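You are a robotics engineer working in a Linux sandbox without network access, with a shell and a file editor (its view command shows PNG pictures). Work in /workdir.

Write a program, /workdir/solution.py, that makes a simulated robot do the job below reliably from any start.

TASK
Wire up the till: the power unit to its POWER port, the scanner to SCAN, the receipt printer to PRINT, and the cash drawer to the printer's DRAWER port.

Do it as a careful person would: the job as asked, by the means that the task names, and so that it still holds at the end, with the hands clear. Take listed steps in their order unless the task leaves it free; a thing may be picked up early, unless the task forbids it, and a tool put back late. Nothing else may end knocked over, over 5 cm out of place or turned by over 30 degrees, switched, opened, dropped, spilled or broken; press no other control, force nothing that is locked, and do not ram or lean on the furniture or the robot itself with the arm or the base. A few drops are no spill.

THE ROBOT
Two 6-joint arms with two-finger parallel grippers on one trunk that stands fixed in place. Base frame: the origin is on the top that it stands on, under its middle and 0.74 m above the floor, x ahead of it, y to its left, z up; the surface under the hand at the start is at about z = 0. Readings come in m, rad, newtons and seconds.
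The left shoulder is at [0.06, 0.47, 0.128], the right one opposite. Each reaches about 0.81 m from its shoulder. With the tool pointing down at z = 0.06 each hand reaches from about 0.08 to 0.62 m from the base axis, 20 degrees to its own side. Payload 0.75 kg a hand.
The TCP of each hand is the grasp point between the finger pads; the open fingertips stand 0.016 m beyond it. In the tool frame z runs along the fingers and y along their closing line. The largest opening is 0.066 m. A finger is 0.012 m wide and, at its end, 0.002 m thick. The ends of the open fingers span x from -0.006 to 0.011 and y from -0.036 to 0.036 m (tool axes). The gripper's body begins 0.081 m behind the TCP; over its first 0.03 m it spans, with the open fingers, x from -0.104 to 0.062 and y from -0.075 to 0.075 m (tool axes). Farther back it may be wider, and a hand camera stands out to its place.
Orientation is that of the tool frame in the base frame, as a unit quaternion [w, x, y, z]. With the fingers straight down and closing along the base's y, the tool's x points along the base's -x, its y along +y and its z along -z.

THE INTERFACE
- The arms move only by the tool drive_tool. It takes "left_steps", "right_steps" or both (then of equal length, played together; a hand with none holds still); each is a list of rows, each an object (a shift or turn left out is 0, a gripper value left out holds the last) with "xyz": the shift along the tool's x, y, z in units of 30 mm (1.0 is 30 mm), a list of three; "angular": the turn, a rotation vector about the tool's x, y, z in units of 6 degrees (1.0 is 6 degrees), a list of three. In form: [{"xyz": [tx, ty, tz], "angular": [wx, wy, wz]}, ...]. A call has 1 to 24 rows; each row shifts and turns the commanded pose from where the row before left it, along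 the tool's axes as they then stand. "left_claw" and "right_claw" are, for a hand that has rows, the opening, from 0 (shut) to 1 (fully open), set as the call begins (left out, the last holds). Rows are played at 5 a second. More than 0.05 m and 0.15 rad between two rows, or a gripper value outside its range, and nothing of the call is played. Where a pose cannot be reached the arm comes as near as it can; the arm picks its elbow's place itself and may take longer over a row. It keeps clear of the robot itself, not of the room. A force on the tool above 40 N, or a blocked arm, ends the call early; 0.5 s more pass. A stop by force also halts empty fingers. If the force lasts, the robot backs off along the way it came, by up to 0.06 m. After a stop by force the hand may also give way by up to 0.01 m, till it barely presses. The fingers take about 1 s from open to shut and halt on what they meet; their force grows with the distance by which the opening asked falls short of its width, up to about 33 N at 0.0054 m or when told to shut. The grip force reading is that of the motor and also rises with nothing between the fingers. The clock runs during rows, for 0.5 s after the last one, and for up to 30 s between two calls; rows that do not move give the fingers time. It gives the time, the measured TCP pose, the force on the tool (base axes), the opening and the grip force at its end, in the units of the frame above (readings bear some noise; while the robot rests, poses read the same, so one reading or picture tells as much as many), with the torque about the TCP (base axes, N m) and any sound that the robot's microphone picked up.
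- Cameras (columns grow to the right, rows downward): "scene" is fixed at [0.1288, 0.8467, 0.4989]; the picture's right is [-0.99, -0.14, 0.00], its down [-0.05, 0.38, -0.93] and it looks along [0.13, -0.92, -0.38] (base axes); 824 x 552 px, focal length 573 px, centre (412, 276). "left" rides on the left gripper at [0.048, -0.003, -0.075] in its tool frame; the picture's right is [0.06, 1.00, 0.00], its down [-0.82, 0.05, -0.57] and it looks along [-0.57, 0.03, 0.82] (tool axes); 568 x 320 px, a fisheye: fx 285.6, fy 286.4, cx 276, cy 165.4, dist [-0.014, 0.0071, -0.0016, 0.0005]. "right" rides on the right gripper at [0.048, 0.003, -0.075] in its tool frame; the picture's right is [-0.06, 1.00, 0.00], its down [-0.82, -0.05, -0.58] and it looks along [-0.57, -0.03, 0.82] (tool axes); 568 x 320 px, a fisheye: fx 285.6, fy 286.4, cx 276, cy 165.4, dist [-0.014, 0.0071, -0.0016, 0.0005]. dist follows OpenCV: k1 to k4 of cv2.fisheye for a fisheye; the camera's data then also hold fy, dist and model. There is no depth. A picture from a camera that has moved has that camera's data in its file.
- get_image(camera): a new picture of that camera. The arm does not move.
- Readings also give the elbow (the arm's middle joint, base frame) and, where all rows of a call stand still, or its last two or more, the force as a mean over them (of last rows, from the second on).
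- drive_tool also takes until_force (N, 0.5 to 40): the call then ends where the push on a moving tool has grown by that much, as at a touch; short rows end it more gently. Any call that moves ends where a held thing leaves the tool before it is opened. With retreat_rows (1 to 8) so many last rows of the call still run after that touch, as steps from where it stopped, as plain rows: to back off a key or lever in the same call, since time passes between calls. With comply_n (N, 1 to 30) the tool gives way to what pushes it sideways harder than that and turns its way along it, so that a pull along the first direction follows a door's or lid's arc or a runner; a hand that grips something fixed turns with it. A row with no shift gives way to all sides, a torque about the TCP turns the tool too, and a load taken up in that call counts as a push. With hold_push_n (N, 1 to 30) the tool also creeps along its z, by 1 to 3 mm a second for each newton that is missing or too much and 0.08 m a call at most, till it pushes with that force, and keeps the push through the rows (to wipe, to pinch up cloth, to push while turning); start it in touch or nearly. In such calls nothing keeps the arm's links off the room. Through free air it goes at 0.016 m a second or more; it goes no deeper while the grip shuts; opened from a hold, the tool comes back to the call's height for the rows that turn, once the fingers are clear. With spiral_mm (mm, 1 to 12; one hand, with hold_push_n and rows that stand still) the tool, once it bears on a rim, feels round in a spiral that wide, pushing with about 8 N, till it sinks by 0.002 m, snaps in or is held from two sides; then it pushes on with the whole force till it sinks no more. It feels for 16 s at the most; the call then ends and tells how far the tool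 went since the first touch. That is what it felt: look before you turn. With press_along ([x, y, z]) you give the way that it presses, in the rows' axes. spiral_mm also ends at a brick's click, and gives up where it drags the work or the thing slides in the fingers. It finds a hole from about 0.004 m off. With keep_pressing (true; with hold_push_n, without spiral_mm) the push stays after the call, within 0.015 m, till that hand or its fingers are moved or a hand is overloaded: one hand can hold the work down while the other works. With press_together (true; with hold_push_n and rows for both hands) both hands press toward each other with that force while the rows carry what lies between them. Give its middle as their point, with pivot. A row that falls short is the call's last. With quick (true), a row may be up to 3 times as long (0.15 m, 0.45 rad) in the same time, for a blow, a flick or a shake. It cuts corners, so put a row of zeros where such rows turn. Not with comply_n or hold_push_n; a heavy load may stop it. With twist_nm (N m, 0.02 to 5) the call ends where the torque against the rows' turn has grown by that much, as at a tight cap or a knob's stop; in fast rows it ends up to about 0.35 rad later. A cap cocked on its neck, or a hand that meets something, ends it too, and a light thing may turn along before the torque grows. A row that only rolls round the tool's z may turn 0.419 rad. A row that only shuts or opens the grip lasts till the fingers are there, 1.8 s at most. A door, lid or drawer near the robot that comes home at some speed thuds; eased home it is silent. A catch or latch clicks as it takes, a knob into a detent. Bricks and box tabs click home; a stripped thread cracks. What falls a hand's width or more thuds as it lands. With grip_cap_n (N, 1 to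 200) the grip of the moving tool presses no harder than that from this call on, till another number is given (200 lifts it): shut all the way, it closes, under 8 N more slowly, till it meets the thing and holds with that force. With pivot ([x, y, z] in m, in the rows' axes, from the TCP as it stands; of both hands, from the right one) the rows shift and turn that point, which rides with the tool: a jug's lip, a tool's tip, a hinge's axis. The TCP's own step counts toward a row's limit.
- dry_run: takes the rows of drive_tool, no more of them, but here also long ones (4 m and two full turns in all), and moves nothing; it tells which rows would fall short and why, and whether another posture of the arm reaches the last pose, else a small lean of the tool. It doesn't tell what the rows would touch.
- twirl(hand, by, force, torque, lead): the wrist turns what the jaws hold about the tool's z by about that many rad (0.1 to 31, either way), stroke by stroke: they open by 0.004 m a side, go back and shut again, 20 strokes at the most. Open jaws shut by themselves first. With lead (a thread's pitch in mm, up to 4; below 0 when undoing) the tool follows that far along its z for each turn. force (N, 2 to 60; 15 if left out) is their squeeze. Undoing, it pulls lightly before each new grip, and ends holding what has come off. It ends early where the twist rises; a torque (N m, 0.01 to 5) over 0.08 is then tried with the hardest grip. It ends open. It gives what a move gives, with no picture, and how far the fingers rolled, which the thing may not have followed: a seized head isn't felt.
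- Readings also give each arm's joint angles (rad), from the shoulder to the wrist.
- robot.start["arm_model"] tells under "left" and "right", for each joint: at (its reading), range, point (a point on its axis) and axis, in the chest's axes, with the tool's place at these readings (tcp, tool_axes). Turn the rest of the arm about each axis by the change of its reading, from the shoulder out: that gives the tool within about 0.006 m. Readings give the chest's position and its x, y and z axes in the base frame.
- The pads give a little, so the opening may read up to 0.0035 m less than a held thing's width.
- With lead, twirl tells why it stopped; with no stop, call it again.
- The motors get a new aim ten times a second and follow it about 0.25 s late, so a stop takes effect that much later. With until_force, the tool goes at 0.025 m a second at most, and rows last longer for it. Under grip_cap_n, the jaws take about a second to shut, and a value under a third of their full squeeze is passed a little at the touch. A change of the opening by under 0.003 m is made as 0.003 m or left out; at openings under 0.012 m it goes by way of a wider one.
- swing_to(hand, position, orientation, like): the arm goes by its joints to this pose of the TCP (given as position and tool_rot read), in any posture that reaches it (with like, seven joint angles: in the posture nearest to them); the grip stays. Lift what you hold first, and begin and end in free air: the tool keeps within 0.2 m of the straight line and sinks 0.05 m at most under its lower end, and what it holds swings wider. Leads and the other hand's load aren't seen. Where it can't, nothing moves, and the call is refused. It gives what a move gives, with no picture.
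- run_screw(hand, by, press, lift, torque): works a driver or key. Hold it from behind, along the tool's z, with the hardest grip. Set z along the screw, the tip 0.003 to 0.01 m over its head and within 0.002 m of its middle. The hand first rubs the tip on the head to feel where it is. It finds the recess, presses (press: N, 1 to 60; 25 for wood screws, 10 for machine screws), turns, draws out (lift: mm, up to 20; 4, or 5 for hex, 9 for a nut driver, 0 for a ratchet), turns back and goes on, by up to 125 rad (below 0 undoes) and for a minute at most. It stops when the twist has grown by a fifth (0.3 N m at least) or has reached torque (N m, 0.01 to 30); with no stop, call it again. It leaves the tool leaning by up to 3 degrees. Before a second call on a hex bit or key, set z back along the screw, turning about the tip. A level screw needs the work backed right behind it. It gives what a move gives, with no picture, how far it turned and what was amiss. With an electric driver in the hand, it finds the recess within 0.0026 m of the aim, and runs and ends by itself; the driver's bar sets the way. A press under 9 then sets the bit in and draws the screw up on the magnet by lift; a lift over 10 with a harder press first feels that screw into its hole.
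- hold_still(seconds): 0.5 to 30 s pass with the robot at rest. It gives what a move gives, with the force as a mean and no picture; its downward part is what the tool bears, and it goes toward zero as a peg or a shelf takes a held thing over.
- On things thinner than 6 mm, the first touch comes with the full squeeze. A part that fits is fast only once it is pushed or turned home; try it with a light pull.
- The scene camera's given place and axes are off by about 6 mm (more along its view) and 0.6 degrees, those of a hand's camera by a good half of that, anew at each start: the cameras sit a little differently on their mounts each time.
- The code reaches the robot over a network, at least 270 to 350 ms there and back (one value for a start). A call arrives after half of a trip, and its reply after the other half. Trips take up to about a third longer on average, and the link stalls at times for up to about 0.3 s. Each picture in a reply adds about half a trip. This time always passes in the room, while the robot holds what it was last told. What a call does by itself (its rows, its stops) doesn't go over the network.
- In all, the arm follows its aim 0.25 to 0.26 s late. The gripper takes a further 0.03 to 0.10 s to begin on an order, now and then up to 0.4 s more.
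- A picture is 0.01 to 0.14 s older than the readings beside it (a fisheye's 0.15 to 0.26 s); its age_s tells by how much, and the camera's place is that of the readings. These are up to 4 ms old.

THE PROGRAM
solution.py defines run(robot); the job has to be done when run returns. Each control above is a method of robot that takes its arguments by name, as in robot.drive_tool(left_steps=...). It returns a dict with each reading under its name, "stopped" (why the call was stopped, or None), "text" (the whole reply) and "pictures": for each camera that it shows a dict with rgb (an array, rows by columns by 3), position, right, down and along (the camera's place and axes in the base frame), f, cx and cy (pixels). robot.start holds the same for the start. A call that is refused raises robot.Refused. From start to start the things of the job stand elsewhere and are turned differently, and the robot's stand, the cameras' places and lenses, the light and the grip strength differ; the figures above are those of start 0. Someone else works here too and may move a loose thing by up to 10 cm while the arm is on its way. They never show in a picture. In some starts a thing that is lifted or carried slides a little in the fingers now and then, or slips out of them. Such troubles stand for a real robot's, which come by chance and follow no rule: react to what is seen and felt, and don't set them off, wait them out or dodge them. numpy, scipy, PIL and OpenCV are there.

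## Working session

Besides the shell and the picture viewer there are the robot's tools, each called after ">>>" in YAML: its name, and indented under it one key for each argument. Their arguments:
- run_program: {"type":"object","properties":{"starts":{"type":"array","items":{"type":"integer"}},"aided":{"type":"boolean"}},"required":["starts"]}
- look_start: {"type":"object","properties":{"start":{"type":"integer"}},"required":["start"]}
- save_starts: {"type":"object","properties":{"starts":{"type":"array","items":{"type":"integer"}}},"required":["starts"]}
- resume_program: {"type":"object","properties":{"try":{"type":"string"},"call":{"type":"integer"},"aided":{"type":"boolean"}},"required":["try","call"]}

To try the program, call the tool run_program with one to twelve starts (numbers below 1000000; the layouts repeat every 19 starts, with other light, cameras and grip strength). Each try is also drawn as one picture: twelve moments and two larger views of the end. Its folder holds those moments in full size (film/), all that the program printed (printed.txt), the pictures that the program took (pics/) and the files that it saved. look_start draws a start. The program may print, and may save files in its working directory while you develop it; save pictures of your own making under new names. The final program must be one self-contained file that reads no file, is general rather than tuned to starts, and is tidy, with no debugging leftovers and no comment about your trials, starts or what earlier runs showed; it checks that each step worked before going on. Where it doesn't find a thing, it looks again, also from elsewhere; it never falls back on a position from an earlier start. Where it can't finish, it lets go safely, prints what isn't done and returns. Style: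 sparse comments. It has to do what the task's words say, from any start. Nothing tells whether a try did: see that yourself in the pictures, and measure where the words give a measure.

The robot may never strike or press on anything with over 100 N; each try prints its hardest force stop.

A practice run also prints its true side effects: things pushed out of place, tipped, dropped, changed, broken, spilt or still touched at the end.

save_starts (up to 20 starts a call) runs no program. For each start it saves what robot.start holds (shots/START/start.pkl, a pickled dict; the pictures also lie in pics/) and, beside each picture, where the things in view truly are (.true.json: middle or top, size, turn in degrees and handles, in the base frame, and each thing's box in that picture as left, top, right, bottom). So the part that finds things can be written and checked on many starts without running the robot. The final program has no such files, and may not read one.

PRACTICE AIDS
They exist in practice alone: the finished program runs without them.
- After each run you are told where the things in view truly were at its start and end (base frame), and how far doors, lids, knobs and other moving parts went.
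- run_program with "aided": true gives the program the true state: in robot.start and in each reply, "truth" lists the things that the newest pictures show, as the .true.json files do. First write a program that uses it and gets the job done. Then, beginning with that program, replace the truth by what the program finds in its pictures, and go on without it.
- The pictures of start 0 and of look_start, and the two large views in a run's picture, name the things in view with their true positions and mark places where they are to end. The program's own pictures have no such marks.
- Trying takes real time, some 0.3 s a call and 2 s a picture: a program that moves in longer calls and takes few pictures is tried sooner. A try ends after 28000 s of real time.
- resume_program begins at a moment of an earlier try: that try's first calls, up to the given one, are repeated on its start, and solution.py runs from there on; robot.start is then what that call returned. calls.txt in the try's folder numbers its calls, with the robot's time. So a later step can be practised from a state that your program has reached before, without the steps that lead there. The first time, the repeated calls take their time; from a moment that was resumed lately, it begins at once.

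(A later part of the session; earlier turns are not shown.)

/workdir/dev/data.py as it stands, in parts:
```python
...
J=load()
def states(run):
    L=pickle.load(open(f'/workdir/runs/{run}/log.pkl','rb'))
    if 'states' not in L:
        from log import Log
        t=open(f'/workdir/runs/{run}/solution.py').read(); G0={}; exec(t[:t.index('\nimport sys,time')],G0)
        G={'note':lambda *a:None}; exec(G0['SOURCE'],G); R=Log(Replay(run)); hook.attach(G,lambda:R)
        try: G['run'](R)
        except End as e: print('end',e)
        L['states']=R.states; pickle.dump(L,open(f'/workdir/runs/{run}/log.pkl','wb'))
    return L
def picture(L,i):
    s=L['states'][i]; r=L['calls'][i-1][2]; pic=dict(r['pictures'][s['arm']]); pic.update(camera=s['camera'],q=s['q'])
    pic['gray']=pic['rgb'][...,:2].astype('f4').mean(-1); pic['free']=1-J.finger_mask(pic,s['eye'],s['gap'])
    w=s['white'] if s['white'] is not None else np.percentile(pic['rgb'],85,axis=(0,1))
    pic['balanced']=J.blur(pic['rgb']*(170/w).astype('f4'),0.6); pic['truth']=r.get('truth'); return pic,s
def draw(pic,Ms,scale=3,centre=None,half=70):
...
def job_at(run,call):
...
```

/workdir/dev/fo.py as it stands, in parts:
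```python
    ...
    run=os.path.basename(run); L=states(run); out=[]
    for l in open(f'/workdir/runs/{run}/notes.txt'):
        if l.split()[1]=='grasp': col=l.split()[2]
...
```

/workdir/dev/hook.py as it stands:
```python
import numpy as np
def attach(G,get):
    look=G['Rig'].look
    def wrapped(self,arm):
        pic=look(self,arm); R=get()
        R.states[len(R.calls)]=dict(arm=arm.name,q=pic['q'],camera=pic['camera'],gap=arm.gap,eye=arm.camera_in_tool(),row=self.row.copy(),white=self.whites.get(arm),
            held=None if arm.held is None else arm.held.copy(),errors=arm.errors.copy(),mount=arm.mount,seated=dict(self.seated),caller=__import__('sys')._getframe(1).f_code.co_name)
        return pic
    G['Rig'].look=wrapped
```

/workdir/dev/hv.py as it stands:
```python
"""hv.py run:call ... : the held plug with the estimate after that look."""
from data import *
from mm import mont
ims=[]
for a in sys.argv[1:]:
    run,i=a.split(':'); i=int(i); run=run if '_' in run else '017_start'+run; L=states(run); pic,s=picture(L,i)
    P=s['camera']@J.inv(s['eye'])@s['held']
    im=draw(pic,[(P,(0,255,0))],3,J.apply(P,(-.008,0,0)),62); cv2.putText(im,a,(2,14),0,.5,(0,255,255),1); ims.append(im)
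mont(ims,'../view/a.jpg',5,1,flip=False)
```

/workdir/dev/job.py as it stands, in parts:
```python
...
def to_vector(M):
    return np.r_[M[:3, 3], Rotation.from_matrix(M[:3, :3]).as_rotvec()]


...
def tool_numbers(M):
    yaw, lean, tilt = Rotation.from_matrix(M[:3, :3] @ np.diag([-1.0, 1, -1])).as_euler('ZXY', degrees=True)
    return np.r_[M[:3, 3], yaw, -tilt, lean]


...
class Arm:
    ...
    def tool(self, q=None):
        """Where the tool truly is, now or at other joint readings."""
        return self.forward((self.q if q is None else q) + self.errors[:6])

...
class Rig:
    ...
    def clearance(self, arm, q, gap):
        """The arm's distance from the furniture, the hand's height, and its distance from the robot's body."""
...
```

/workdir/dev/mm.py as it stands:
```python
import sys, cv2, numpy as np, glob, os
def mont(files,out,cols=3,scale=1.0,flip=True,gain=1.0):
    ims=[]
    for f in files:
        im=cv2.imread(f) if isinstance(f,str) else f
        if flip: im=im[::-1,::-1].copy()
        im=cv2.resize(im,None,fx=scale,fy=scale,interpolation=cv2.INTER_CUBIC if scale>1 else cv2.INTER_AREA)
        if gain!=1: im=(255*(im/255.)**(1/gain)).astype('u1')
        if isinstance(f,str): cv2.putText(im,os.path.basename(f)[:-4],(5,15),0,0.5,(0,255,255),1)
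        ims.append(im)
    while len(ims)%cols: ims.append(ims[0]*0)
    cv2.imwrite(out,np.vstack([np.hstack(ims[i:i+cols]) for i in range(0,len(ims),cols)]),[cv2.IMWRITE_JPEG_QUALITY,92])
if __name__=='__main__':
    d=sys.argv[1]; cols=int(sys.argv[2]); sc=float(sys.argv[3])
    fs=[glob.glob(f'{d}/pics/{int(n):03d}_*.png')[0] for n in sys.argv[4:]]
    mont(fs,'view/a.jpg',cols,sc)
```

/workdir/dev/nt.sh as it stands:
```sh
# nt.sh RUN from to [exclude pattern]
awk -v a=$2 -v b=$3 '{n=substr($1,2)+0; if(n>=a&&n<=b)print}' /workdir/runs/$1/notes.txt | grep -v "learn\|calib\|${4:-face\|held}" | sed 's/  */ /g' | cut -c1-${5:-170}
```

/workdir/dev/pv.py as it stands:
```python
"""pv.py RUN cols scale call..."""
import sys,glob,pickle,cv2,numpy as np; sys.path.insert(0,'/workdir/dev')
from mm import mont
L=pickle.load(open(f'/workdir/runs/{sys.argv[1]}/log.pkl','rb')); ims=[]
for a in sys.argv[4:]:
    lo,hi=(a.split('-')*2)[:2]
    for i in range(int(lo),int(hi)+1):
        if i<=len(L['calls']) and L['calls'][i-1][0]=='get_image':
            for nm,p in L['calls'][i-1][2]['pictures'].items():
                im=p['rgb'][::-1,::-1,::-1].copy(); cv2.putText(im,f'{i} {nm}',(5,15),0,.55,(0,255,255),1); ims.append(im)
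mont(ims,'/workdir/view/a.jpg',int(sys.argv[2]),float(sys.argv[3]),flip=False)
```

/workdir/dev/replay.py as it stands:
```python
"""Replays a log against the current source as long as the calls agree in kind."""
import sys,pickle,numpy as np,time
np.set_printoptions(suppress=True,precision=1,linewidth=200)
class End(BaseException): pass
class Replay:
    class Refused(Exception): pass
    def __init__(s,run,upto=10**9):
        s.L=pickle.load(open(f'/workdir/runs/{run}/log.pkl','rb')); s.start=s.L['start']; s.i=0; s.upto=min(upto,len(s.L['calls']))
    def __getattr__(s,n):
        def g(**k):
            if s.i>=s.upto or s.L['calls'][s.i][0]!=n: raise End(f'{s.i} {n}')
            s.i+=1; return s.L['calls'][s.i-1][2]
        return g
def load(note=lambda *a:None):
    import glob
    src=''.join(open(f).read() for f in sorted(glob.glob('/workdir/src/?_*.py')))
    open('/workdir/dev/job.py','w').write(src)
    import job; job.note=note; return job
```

View /workdir/view/a.jpg

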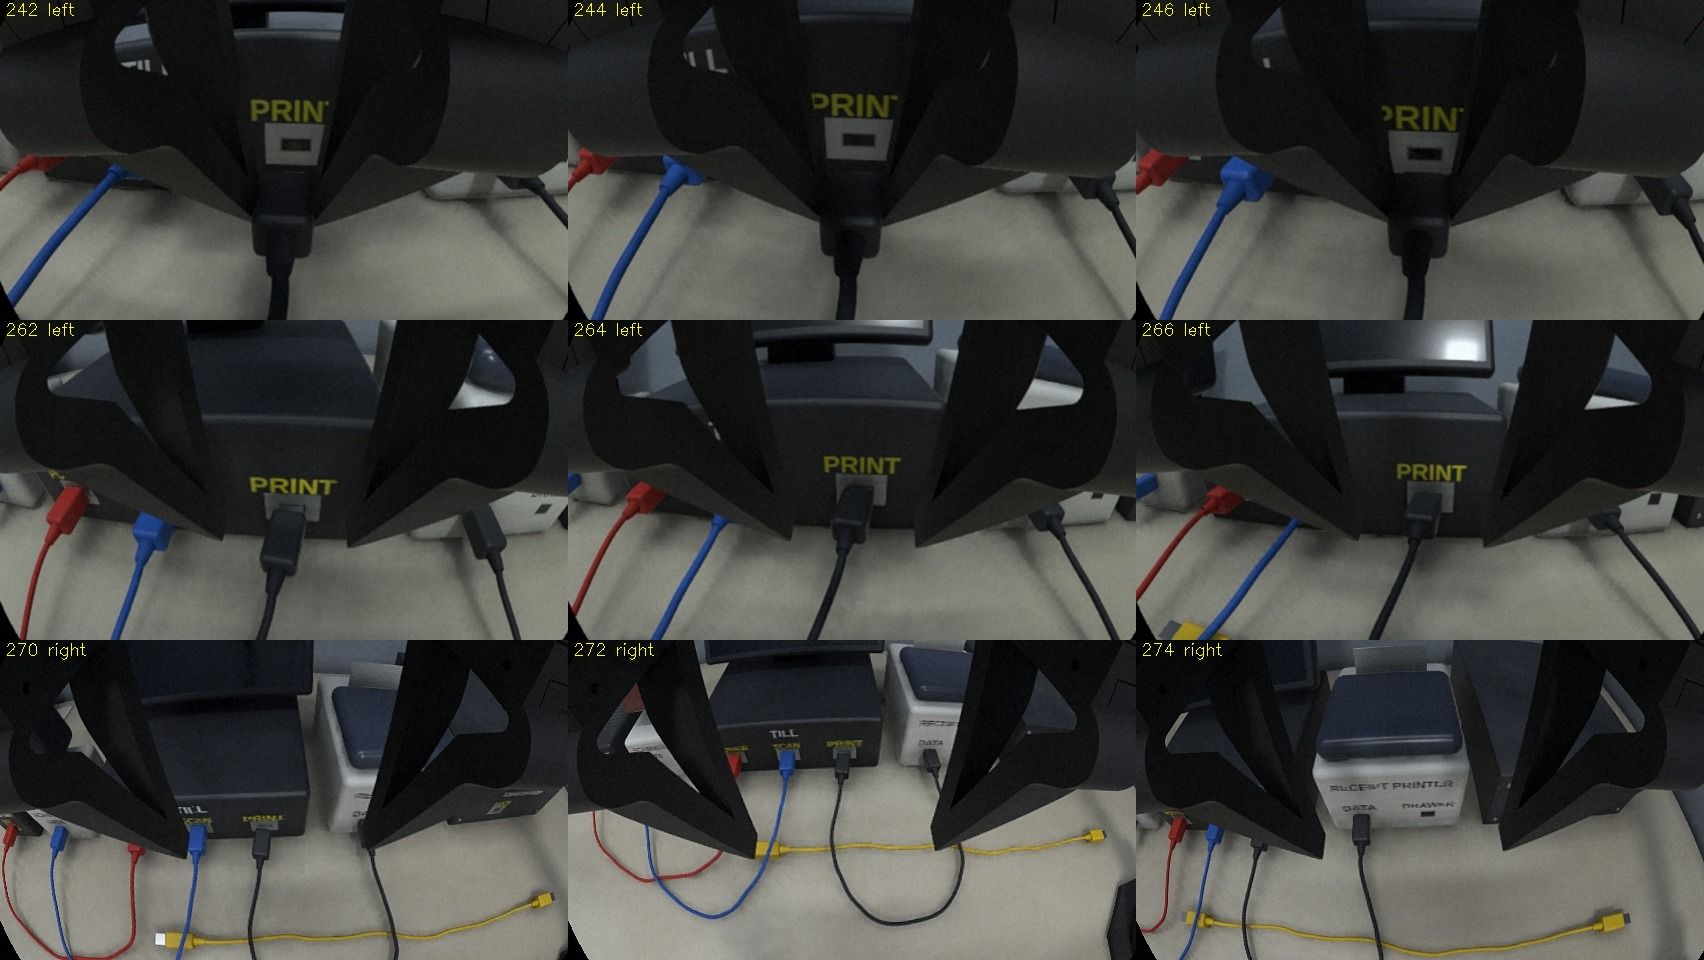

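```bash
cd /workdir/dev; sh nt.sh 028_start98 40 460 'face\|held\|tip\|press' 220; python3 st.py 028_start98
```

```text
[41] options [(5.0, 'l', [0.251, 0.285], 85, 'OUT'), (18.9, 'r', [0.251, 0.285], 85, 'OUT'), (13.4, 'l', [0.213, -0.165], -95, 'POWER'), (20.3, 'r', [0.213, -0.165], -95, 'POWER')]
[45] grasp red OUT left [252.6 287.1 5.8] 84.91 3.816 [ 60.9 32. -16. ]
[48] hover [ 0.3 -0.7 0.9 -1.3 -0.4 0.2] 0.9851
[51] descent [1.2 0.4 0.3] [-0.6 -0.3 2.5]
[52] gap 0.0182
[54] slid [ 2.9 0.6 1.5 -36.2 34.8 6.4] 35
[54] hold 35 0 0.0164
[54] TROUBLE the fingers do not hold the plug alone and squarely
[64] options [(5.9, 'l', [0.248, 0.286], 66, 'OUT'), (18.9, 'r', [0.248, 0.286], 66, 'OUT'), (13.4, 'l', [0.214, -0.16], -95, 'POWER'), (20.1, 'r', [0.214, -0.16], -95, 'POWER')]
[68] grasp red OUT left [249.5 286.9 6.1] 65.23 5.137 [53.2 32. -8. ]
[68] detour 4.857
[71] hover [ 1.4 -0.1 0.6 19.2 0.4 -3.7] 0.9538
[74] descent [ 0.6 -0.3 0.7] [-0.6 -0.9 3.4]
[75] gap 0.016
[77] hold 30 0 0.016
[100] home OUT [ 0. -0.1 -0.2 0.5 15.6 -0.9] 68 1
[104] options [(3.6, 'l', [0.2, -0.001], -82, 'POWER'), (10.9, 'r', [0.2, -0.001], -82, 'POWER')]
[106] grasp red POWER left [201. -0.4 6.2] -81.84 0.0115 [-81.8 32. 0. ]
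[109] hover [ 0.9 1.9 0.4 -0.9 -13.4 2.6] 0.9375
[112] descent [-0.5 -0.3 0.2] [-1.8 4.1 1.4]
[113] gap 0.0158
[115] hold 32 0 0.0158
[135] home POWER [-0. -0.1 -0.2 0. 10.3 2.2] 69 1
[139] options [(4.6, 'l', [0.146, 0.331], 63, 'SCANNER'), (18.4, 'r', [0.146, 0.331], 63, 'SCANNER'), (8.3, 'l', [0.079, -0.111], -96, 'SCAN'), (10.8, 'r', [0.079, -0.111], -96, 'SCAN')]
[145] grasp blue SCANNER left [146.7 330.7 5.5] 62.4 3.189 [62.4 32. 0. ]
[149] hover [ 1.2 0.4 2.7 4.3 -31.1 13.9] 0.8923
[152] descent [-1. -1. 0.9] [-0.5 0.2 2.2]
[153] gap 0.0164
[155] hold 4 0.08728 0.0164
[155] TROUBLE the fingers do not hold the plug alone and squarely
[162] options [(7.4, 'l', [0.144, 0.346], 75, 'SCANNER'), (18.8, 'r', [0.144, 0.346], 75, 'SCANNER'), (8.0, 'l', [0.079, -0.099], -93, 'SCAN'), (10.6, 'r', [0.079, -0.099], -93, 'SCAN')]
[168] grasp blue SCANNER left [144.2 345.2 5.5] 74.65 6.314 [74.6 32. 0. ]
[177] detour 6.185
[181] hover [ 2.5 0.1 1.6 -0.2 -11.2 -4. ] 0.9531
[184] descent [ 0.8 0.5 -0.6] [-0.5 -0.6 2.6]
[185] gap 0.016
[187] slid [ 7.4 0.9 1.1 6.4 -152.2 -0.4] 28
[187] hold 28 0 0.016
[204] stop 20 [9.9 0.4 1. ] False
[208] home SCANNER [-10.2 -0.1 -0. -0.1 1. 0.5] 4 0.05797
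[210] home SCANNER [-10.9 -0.2 -0.1 -0.1 3.8 -0.4] 5 0.07812
[213] home SCANNER [-11. -0.6 -0.2 -0.6 5.7 -2.2] 12 0.2
[213] TROUBLE no plug is home in SCANNER
[217] options [(12.7, 'l', [0.275, 0.273], 12, 'SCANNER'), (18.0, 'r', [0.275, 0.273], 12, 'SCANNER'), (9.8, 'l', [0.079, -0.094], -94, 'SCAN'), (12.4, 'r', [0.079, -0.094], -94, 'SCAN')]
[224] grasp blue SCAN left [ 80.2 -94.5 6. ] -94.37 0.668 [-94.4 24. 0. ]
[228] hover [ 0. 1. 0.3 -1.7 -9.6 -1.5] 0.8939
[231] descent [ 1. -1. 0.5] [-0.3 5.3 1.2]
[232] gap 0.0158
[234] hold 31 0 0.0158
[256] home SCAN [-0.2 -0.4 -0.2 -0.4 15. 20.7] 67 1
[258] options [(2.8, 'l', [0.265, 0.273], -6, 'SCANNER'), (18.0, 'r', [0.265, 0.273], -6, 'SCANNER')]
[261] grasp blue SCANNER left [260. 272.6 10.8] -7.04 0 [-7. 32. 0.]
[264] hover [ 1.1 2.1 -2.5 283.7 94.8 -68.4] 0.1004
[264] TROUBLE the plug has moved
[266] options [(6.0, 'l', [0.265, 0.272], -5, 'SCANNER'), (18.0, 'r', [0.265, 0.272], -5, 'SCANNER')]
[268] grasp blue SCANNER left [259.8 273.2 10.8] -6.756 3.787 [ 5.2 32. -0. ]
[271] hover [ -1.6 1.4 -3.3 273.6 54. 60.6] 0.0356
[271] TROUBLE the plug has moved
[273] options [(8.7, 'l', [0.265, 0.273], -5, 'SCANNER'), (18.0, 'r', [0.265, 0.273], -5, 'SCANNER')]
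[278] grasp blue SCANNER left [260.4 272.6 10.9] -7.049 6.622 [-19. 40. 0.]
[278] detour 7.386
[282] hover [ 0.1 0.3 -3.2 293.1 90.7 -7. ] 0.01659
[282] TROUBLE the plug has moved
[286] options [(11.5, 'l', [0.265, 0.271], -6, 'SCANNER'), (18.0, 'r', [0.265, 0.271], -6, 'SCANNER')]
[288] grasp blue SCANNER left [260.1 272.4 10.8] -6.864 9.444 [-6.9 32. 16. ]
[288] detour 9.712
[290] pinch 1.575 0.07 [190.5 275.5 2. ] 8.136 [ 8.1 10. 0. ]
[293] pull [210.2 274.6 7.5] -2.586
[296] descent [ 0.6 -1.3 1.5] [-1.4 0.7 8.6]
[297] descent [ 0.5 -1.3 1.5] [-1.9 -1.9 9.5]
[298] gap 0.002
[300] gap 0.002
[305] options [(4.5, 'l', [0.209, 0.283], -2, 'SCANNER'), (18.0, 'r', [0.209, 0.283], -2, 'SCANNER')]
[310] grasp blue SCANNER left [210.2 284.2 5.5] -1.504 2.361 [-1.5 32. 0. ]
[314] hover [ 2.3 2.2 -0.2 1. -25.1 0.3] 1
[317] descent [ 0.3 -1. 1. ] [-0.4 -0.6 2.8]
[318] descent [1.1 0. 0.6] [0.8 0. 2.1]
[319] gap 0.0158
[321] hold 33 0 0.0158
[343] home SCANNER [-0.1 0.1 -0.5 0.8 10.8 -0. ] 68 1
[349] options [(5.6, 'l', [0.073, 0.106], 82, 'PRINT'), (5.3, 'r', [0.073, 0.106], 82, 'PRINT'), (20.4, 'l', [0.012, -0.332], -100, 'PRINTER'), (10.4, 'r', [0.012, -0.332], -100, 'PRINTER')]
[355] grasp black PRINT right [ 73.3 108.6 6.5] 82.1 0 [82.1 32. 0. ]
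[359] hover [ 1.2 -0.3 0.3 3.7 -17.6 -5.3] 1
[362] descent [-3.5 1.2 0.3] [-0.6 -6.4 1. ]
[363] gap 0.0158
[365] hold 33 0.000107 0.0158
[386] home PRINT [-0.2 -0.6 -0.3 0.5 7. 16.2] 44 0.6567
[390] options [(16.7, 'l', [0.013, -0.325], -112, 'PRINTER'), (7.0, 'r', [0.013, -0.325], -112, 'PRINTER')]
[415] grasp black PRINTER right [ 14. -325.7 5.1] -108.1 3.714 [-84.1 32. -16. ]
[420] hover [ 1.7 -0.2 1.1 -14.2 -34.4 -7.1] 0.8125
[423] descent [ 0.8 0.3 -0.1] [0.7 1.3 1.9]
[424] gap 0.0158
[426] hold 13 0.02136 0.0158
[426] TROUBLE the fingers do not hold the plug alone and squarely
[433] options [(16.7, 'l', [0.015, -0.325], -109, 'PRINTER'), (9.3, 'r', [0.015, -0.325], -109, 'PRINTER')]
[440] grasp black PRINTER right [ 14.3 -325.2 5.4] -110 6.788 [-110. 32. -24.]
[443] detour 3.723
[449] hover [ 1.1 -1.6 1.2 -6.7 -15.3 -1.2] 0.7778
[452] descent [1.5 1.6 1.6] [1. 0.2 1.5]
[453] descent [-1.4 1.3 0.5] [1.2 0.6 2. ]
[454] gap 0.0172
[456] hold 10 0 0.0166
[456] TROUBLE the fingers do not hold the plug alone and squarely
98 94 SNAP press 24 [12.3
98 130 SNAP press 20 [11.7
98 204 l stop 20 [9.9 [-0.074, -0.07, -0.07, -0.072, -0.072] 0.041 0.024 stopped in row 4 (left hand): the force on th
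98 251 SNAP press 16 [10.4
98 338 SNAP press 20 [12.2
98 381 SNAP press 15.93 [11.8
```

```bash
cd /workdir/dev; sh nt.sh 028_start98 185 206 'face' 200; python3 pv.py 028_start98 4 .8 149-155 181-213 420-426 449-456
```

```text
[185] gap 0.016
[187] held False 0.016 wide [ 7.4 0.9 1.1 6.4 -152.2 -0.4] 28 0.875 near [ 0.1 0. 0.2 -0.2 -0.7 -0.1] 3 0
[187] slid [ 7.4 0.9 1.1 6.4 -152.2 -0.4] 28
[187] hold 28 0 0.016
[193] held False 0.016 wide [ 0.4 0.1 -0.4 2.5 -15.9 -1.1] 28 0.8485 near [-0.1 0.1 0.1 0.4 0.4 -0.1] 29 0
[193] tip [-22.2 -3.6 2.8 -11.1 -8.2 -7.3]
[195] held False 0.016 wide [ 0.5 0. -0.5 1.6 -14.1 -0.9] 28 0.8485 near [-0.1 0. 0.1 0.2 0.8 0.1] 29 0
[195] tip [-12.6 -1. -0.2 -3.7 3.3 -6.6]
[197] held False 0.016 wide [ -0.3 0. 0.7 -2.3 -46.7 0.7] 25 0.7812 near [-0.1 -0. 0.3 -0.1 -1.9 0. ] 18 0
[197] tip [-5. 0.9 -0.1 -1.8 3.5 5.7]
[198] tip [-1.4 1. 1. -0. 1.3 6.1]
[199] tip [-1.2 -0.1 0.3 -3.9 1. 5.4]
[200] press 0 [ 3.7 -0.7 0. ] [-4.3 3. 2.7] False
[201] press 6 [7.9 0.5 0.4] [-5.6 2.5 1.6] False
[202] press 11 [9.4 0. 0.8] [-21.4 6.1 4.8] False
[203] press 16 [9.4 0.2 0.8] [-30.9 7.9 10.2] False
[204] stop 20 [9.9 0.4 1. ] False
```

View /workdir/view/a.jpg

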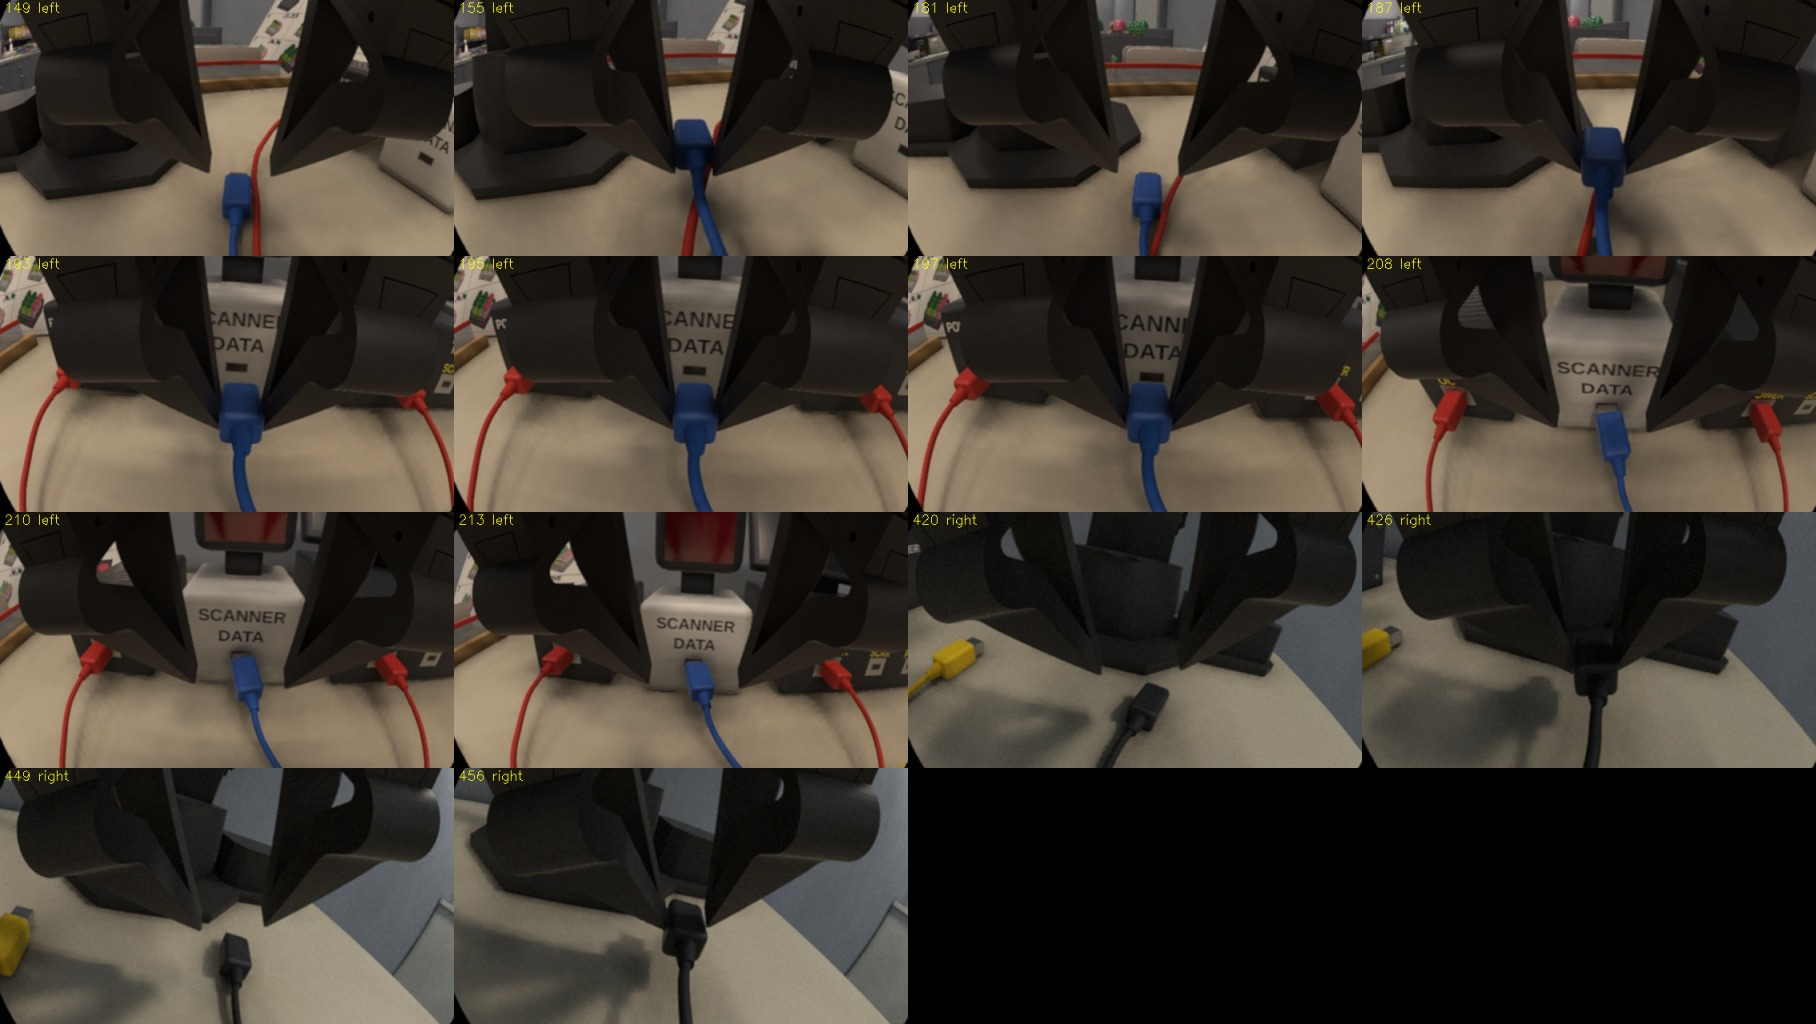

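```bash
cd /workdir/dev; python3 - <<'Q'
from data import *
np.set_printoptions(suppress=True,precision=1,linewidth=200)
for c in (199,201,203):
    job,L=job_at('028_start98',c); a=job.left
    print(J.tool_numbers(a.tool())*[1000,1000,1000,1,1,1], job.clearance(a,a.q,a.gap)*1000, J.to_vector(a.held)[:3]*1000)
Q
python3 hv.py 028_start98:187 028_start98:193 028_start98:197 028_start98:321 028_start98:426 028_start98:456 028_start80:237 028_start80:242 028_start80:244 028_start80:246
```

```text
[244.7 270.6  48.5   0.7  22.8  -0.6] [ 4.7 30.6 85.3] [-2.5  1.  18.5]
[253.8 271.3  48.6   0.7  22.9  -0.5] [ 4.9 30.6 91.2] [-2.5  1.  18.5]
[255.4 270.7  49.1   1.   22.8  -0.4] [ 5.3 31.2 92.9] [-2.5  1.  18.5]
```

View /workdir/view/a.jpg

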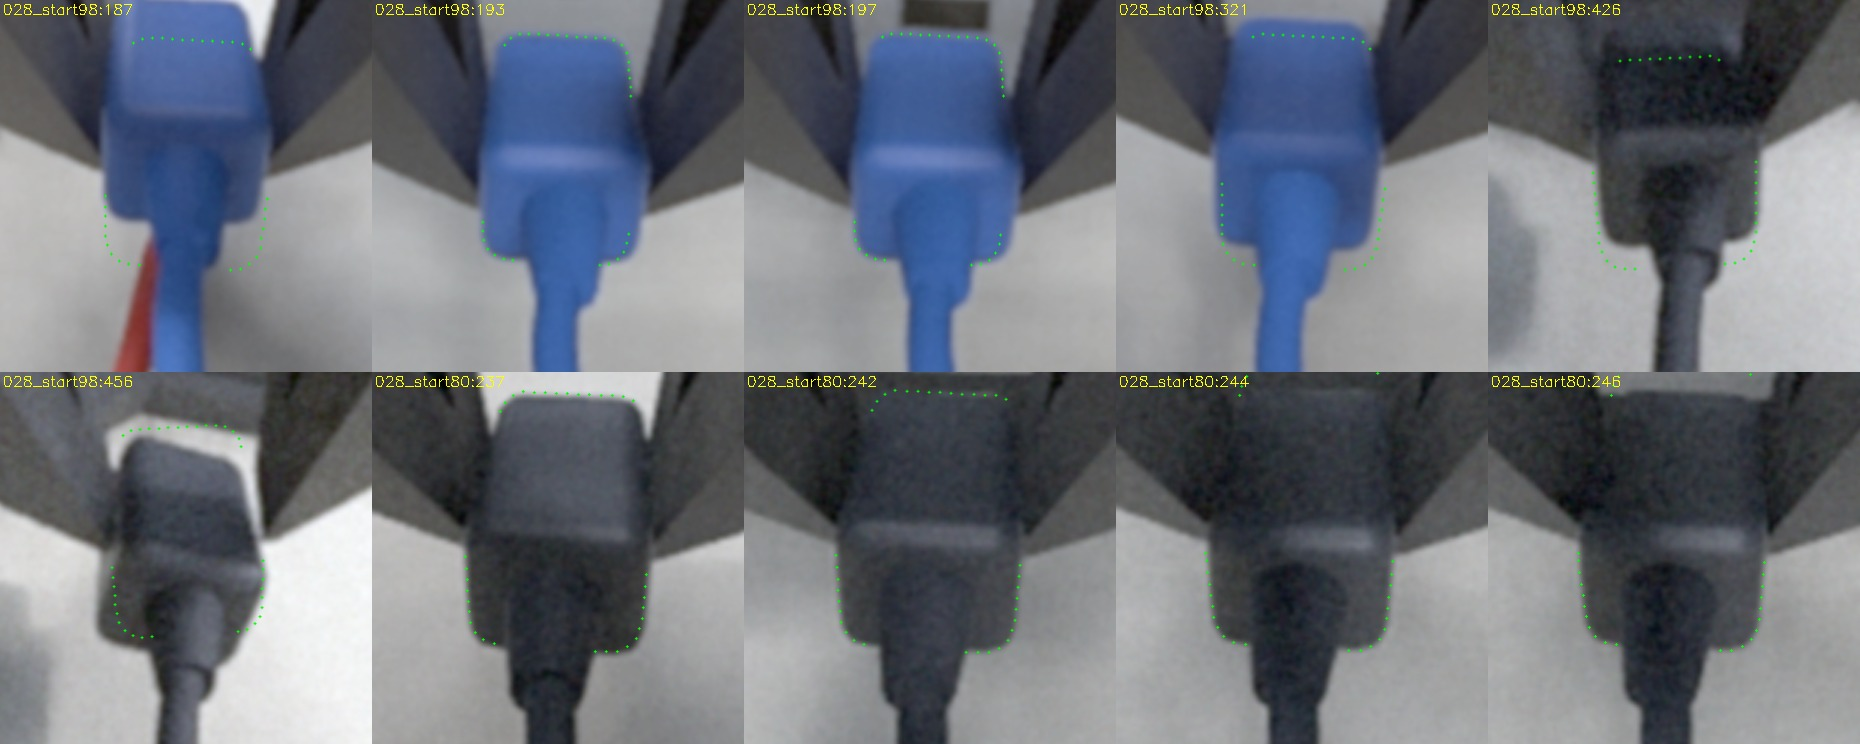

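```bash
cd /workdir/dev; sh nt.sh 028_start82 305 450 'face\|tip\|press\|descent' 200 | grep -v "held.*near \[ *-\?0\.[0-3]* *-\?0\.[0-3]* *-\?0\.[0-3]* .*\] [23][0-9] 0"; python3 pv.py 028_start82 5 .66 310-430
```

```text
[309] home LOCK [-0.1 0.1 -0.4 0.1 23.2 -8. ] 67 1
[311] options [(12.1, 'l', [0.247, 0.024], 85, 'DRAWER'), (4.4, 'r', [0.247, 0.024], 85, 'DRAWER')]
[313] grasp yellow DRAWER right [247.2 20.7 3.7] 84.27 0.3669 [84.3 32. -0. ]
[316] hover [ 1.2 -2.6 2.6 -0.2 -6. -7.6] 0.873
[321] gap 0.0158
[323] held False 0.0158 wide [-2. 1.1 -0. -6.3 4.3 -0.6] 29 0.7632 near [-1.5 1.1 -0.4 -1.8 -5.2 -0.2] 29 0
[323] hold 29 0.2241 0.0158
[323] TROUBLE the fingers do not hold the plug alone and squarely
[328] options [(14.5, 'l', [0.242, 0.026], 77, 'DRAWER'), (7.1, 'r', [0.242, 0.026], 77, 'DRAWER')]
[330] grasp yellow DRAWER right [243. 24.9 3.3] 75.97 3.635 [76. 32. 0.]
[333] hover [ 0.6 -2.5 3.1 -0.4 -3.1 1.6] 0.8906
[337] gap 0.0158
[339] held False 0.0158 wide [-2.6 1.1 -0.4 -3.7 -7.1 1.8] 29 0.7838 near [-1.5 1.2 -0.8 -0.7 -0.8 -0.2] 25 0
[339] hold 25 0.1575 0.0158
[339] TROUBLE the fingers do not hold the plug alone and squarely
[344] options [(16.6, 'l', [0.242, 0.029], 73, 'DRAWER'), (10.2, 'r', [0.242, 0.029], 73, 'DRAWER')]
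[346] grasp yellow DRAWER right [242.6 27. 3.8] 72.32 6.895 [96.3 32. 0. ]
[346] detour 5.894
[349] hover [ 0.8 -1.7 3.3 5.8 1.3 -9.3] 0.9077
[354] gap 0.0158
[356] held False 0.0158 wide [-1.6 1. -0.7 -5.6 -3.9 -0.7] 28 0.8235 near [-1.2 1. -0.9 -1.7 -7.5 -0.1] 27 0
[356] hold 27 0.2722 0.0158
[356] TROUBLE the fingers do not hold the plug alone and squarely
[361] options [(16.6, 'l', [0.239, 0.032], 85, 'DRAWER'), (11.9, 'r', [0.239, 0.032], 85, 'DRAWER')]
[363] grasp yellow DRAWER right [239.8 29.4 3.9] 82.24 8.184 [82.2 32. 0. ]
[363] detour 7.403
[366] hover [ 0.9 -2.6 2.6 -6.5 -7.9 2.5] 0.875
[370] gap 0.0158
[372] held False 0.0158 wide [-2.2 1.2 0.2 -7. -8.9 -2.9] 26 0.7222 near [-0.6 0.9 -0.5 -0.5 -3.4 -0.2] 16 0
[372] slid [-2.2 1.2 0.2 -7. -8.9 -2.9] 26
[372] hold 26 0.1408 0.0158
[372] TROUBLE the fingers do not hold the plug alone and squarely
[377] options [(16.6, 'l', [0.239, 0.034], 82, 'DRAWER'), (14.0, 'r', [0.239, 0.034], 82, 'DRAWER')]
[379] grasp yellow DRAWER right [239.6 31.1 3.7] 76.75 10.6 [64.8 32. 0. ]
[379] detour 9.914
[381] pinch 1.524 0.05 [228.1 -17.6 2. ] 76.75 [76.8 10. 0. ]
[383] pull [218.9 -56.5 7.5] 76.75
[387] gap 0.0019
[389] gap 0.0019
[395] options [(12.6, 'l', [0.218, -0.055], 69, 'DRAWER'), (4.1, 'r', [0.218, -0.055], 69, 'DRAWER')]
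[397] grasp yellow DRAWER right [219.7 -54.5 4.3] 67.31 2.003 [67.3 24. 0. ]
[400] hover [ 0.8 -1.8 1.5 -4.3 -13.2 -3.6] 0.9848
[404] gap 0.0158
[406] held False 0.0158 wide [ -2.4 1.1 -0.3 -1.6 -21.7 -1.3] 39 0.975 near [-1.9 1.1 -0.4 -0.7 -3.8 -0.1] 38 0
[406] hold 38 0 0.0158
[406] TROUBLE the plug cannot be put in the way it is held
[411] home DRAWER [ 0. 0. 0. 0. -0. -0.] 0 0
[413] home DRAWER [ 0. -0. 0. 0. 0. -0.] 0 0
[415] home DRAWER [ 0. 0. 0. 0. 0. -0.] 0 0
[415] TROUBLE no plug is home in DRAWER
[419] options [(15.0, 'l', [0.216, -0.053], 58, 'DRAWER'), (6.1, 'r', [0.216, -0.053], 58, 'DRAWER')]
[421] grasp yellow DRAWER right [217.2 -53.3 3.7] 57.32 2.899 [57.3 32. 0. ]
[424] hover [ 0.6 -2.3 2.8 2.1 -23.2 -7.4] 1
[428] gap 0.0158
[430] held False 0.0158 wide [-1.4 1.1 -0.1 5.2 4.2 0. ] 35 1 near [-1. 1.1 -0.4 1.2 -1.3 -0.1] 35 0
[430] hold 35 0 0.0158
```

View /workdir/view/a.jpg

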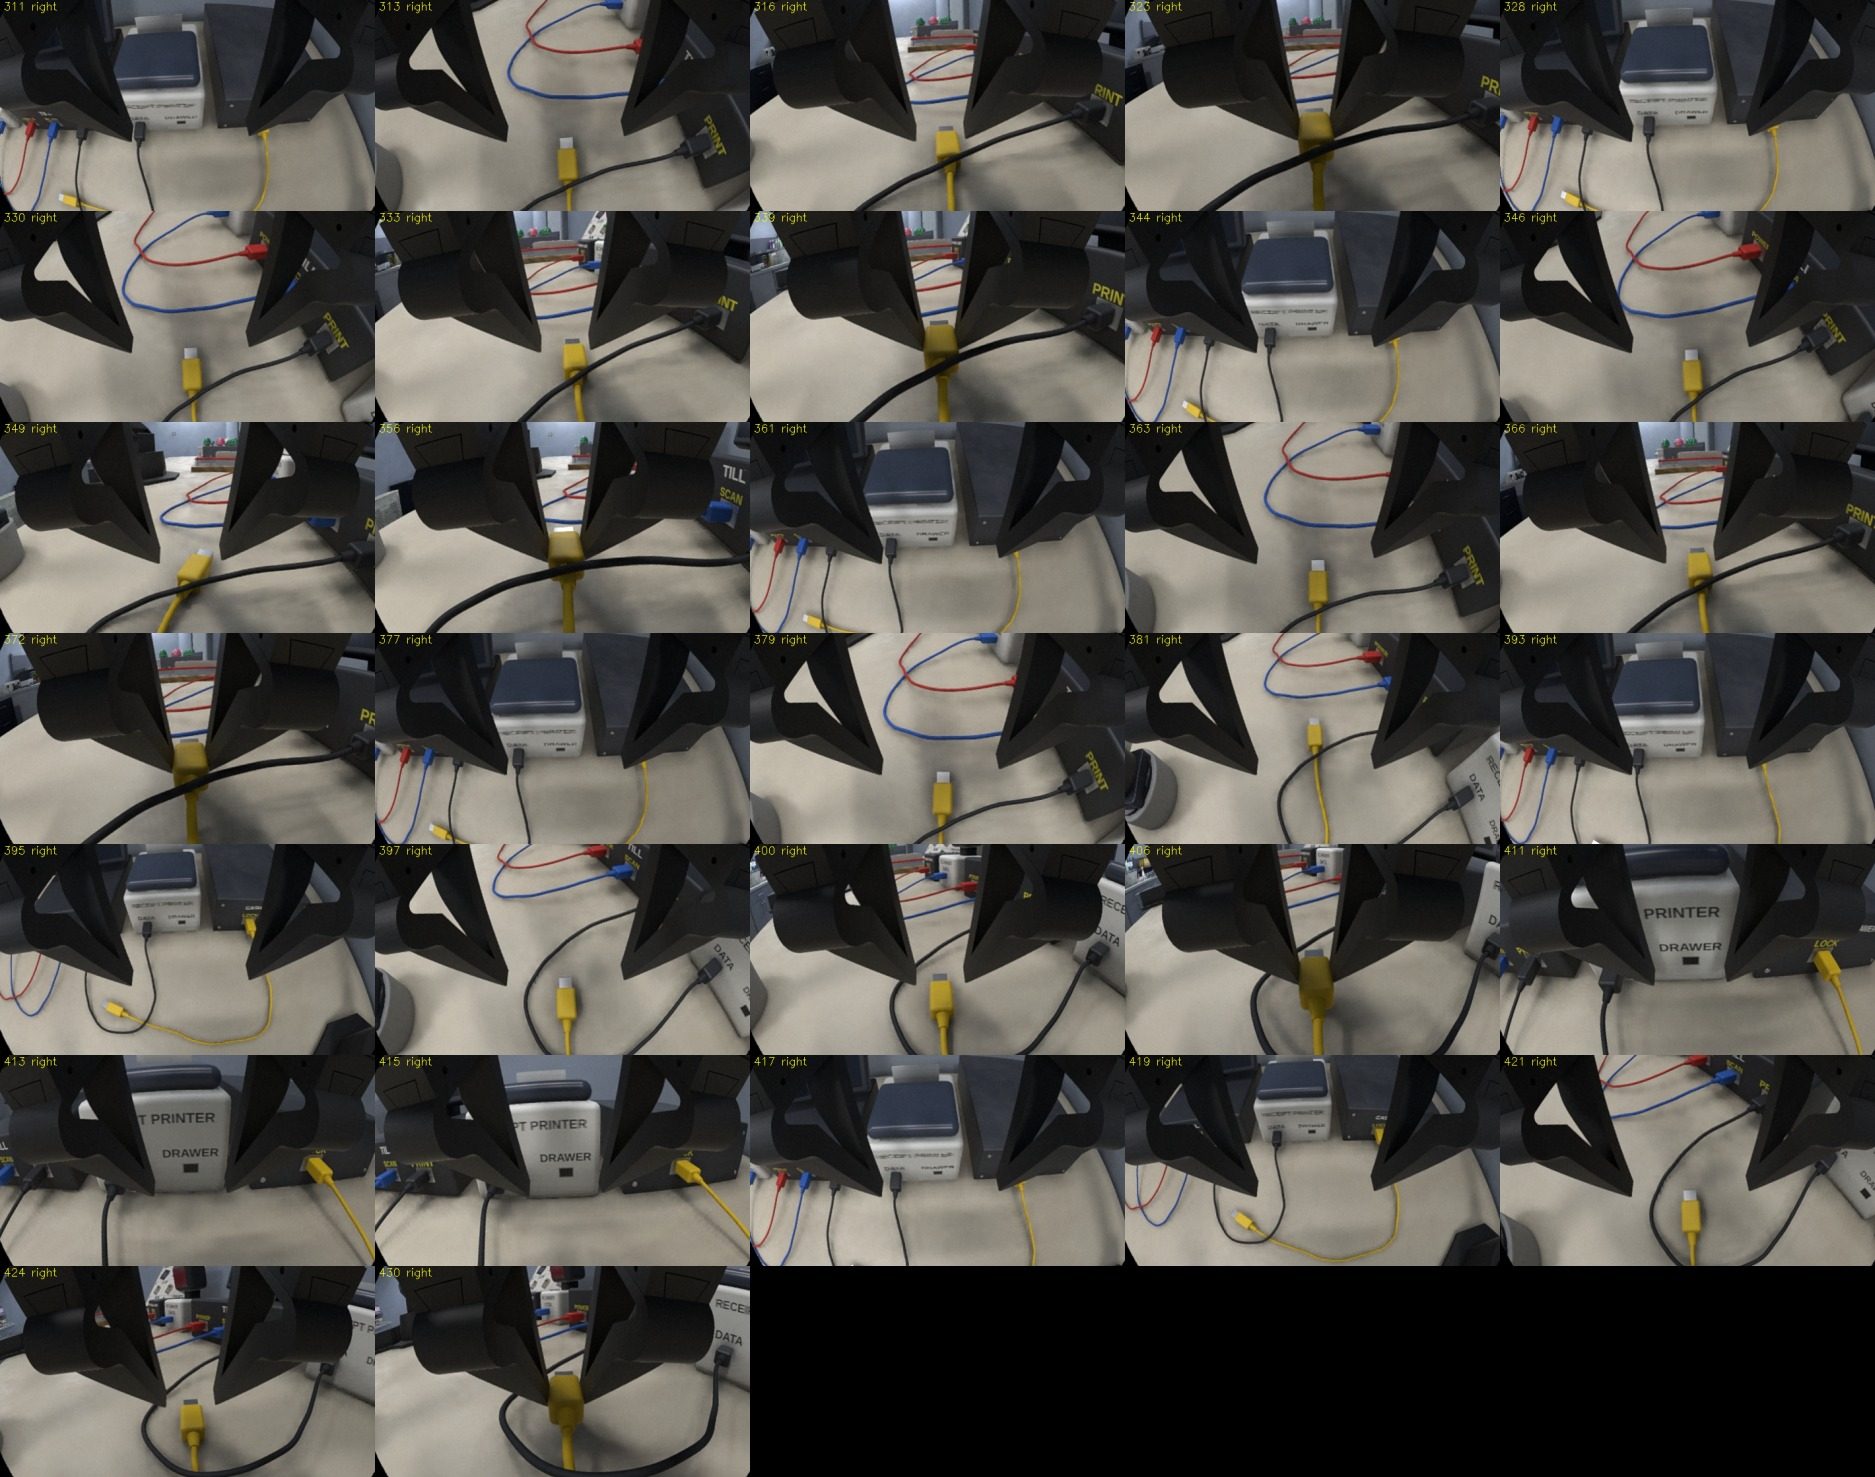

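```bash
cd /workdir/dev; nproc; cat > heldset.py <<'Q'
"""Collects all looks at a held plug: pic, state, colour."""
from data import *
import re
out=[]
for run in sorted(os.path.basename(p) for p in glob.glob('/workdir/runs/02[4-9]*')+glob.glob('/workdir/runs/0[3-9]*')):
    if not os.path.exists(f'/workdir/runs/{run}/log.pkl') or run.startswith('026'): continue
    L=states(run); notes=[(int(l[1:l.index(']')]),l[l.index(']')+2:].split()) for l in open(f'/workdir/runs/{run}/notes.txt') if l.strip()]
    for i,s in L['states'].items():
        if s['held'] is None: continue
        g=[n for k,n in notes if k<i and n[0]=='grasp'][-1]
        pic,_=picture(L,i); pic={k:v for k,v in pic.items() if k not in('truth','rgb')}; pic['balanced']=pic['balanced'].astype('f2'); pic['gray']=pic['gray'].astype('u1')
        out.append(dict(run=run,call=i,pic=pic,s=s,colour=g[1],port=g[2]))
pickle.dump(out,open('/tmp/held.pkl','wb')); print(len(out))
Q
time python3 heldset.py; ls -la /tmp/held.pkl; free -g
```

```text
2
1007
-rw-r--r-- 1 agent agent 1465933406 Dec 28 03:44 /tmp/held.pkl
               total        used        free      shared  buff/cache   available
Mem:               3           0           2           0           0           3
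Swap:              0           0           0
real	0m13.974s
user	0m9.996s
sys	0m3.054s
```

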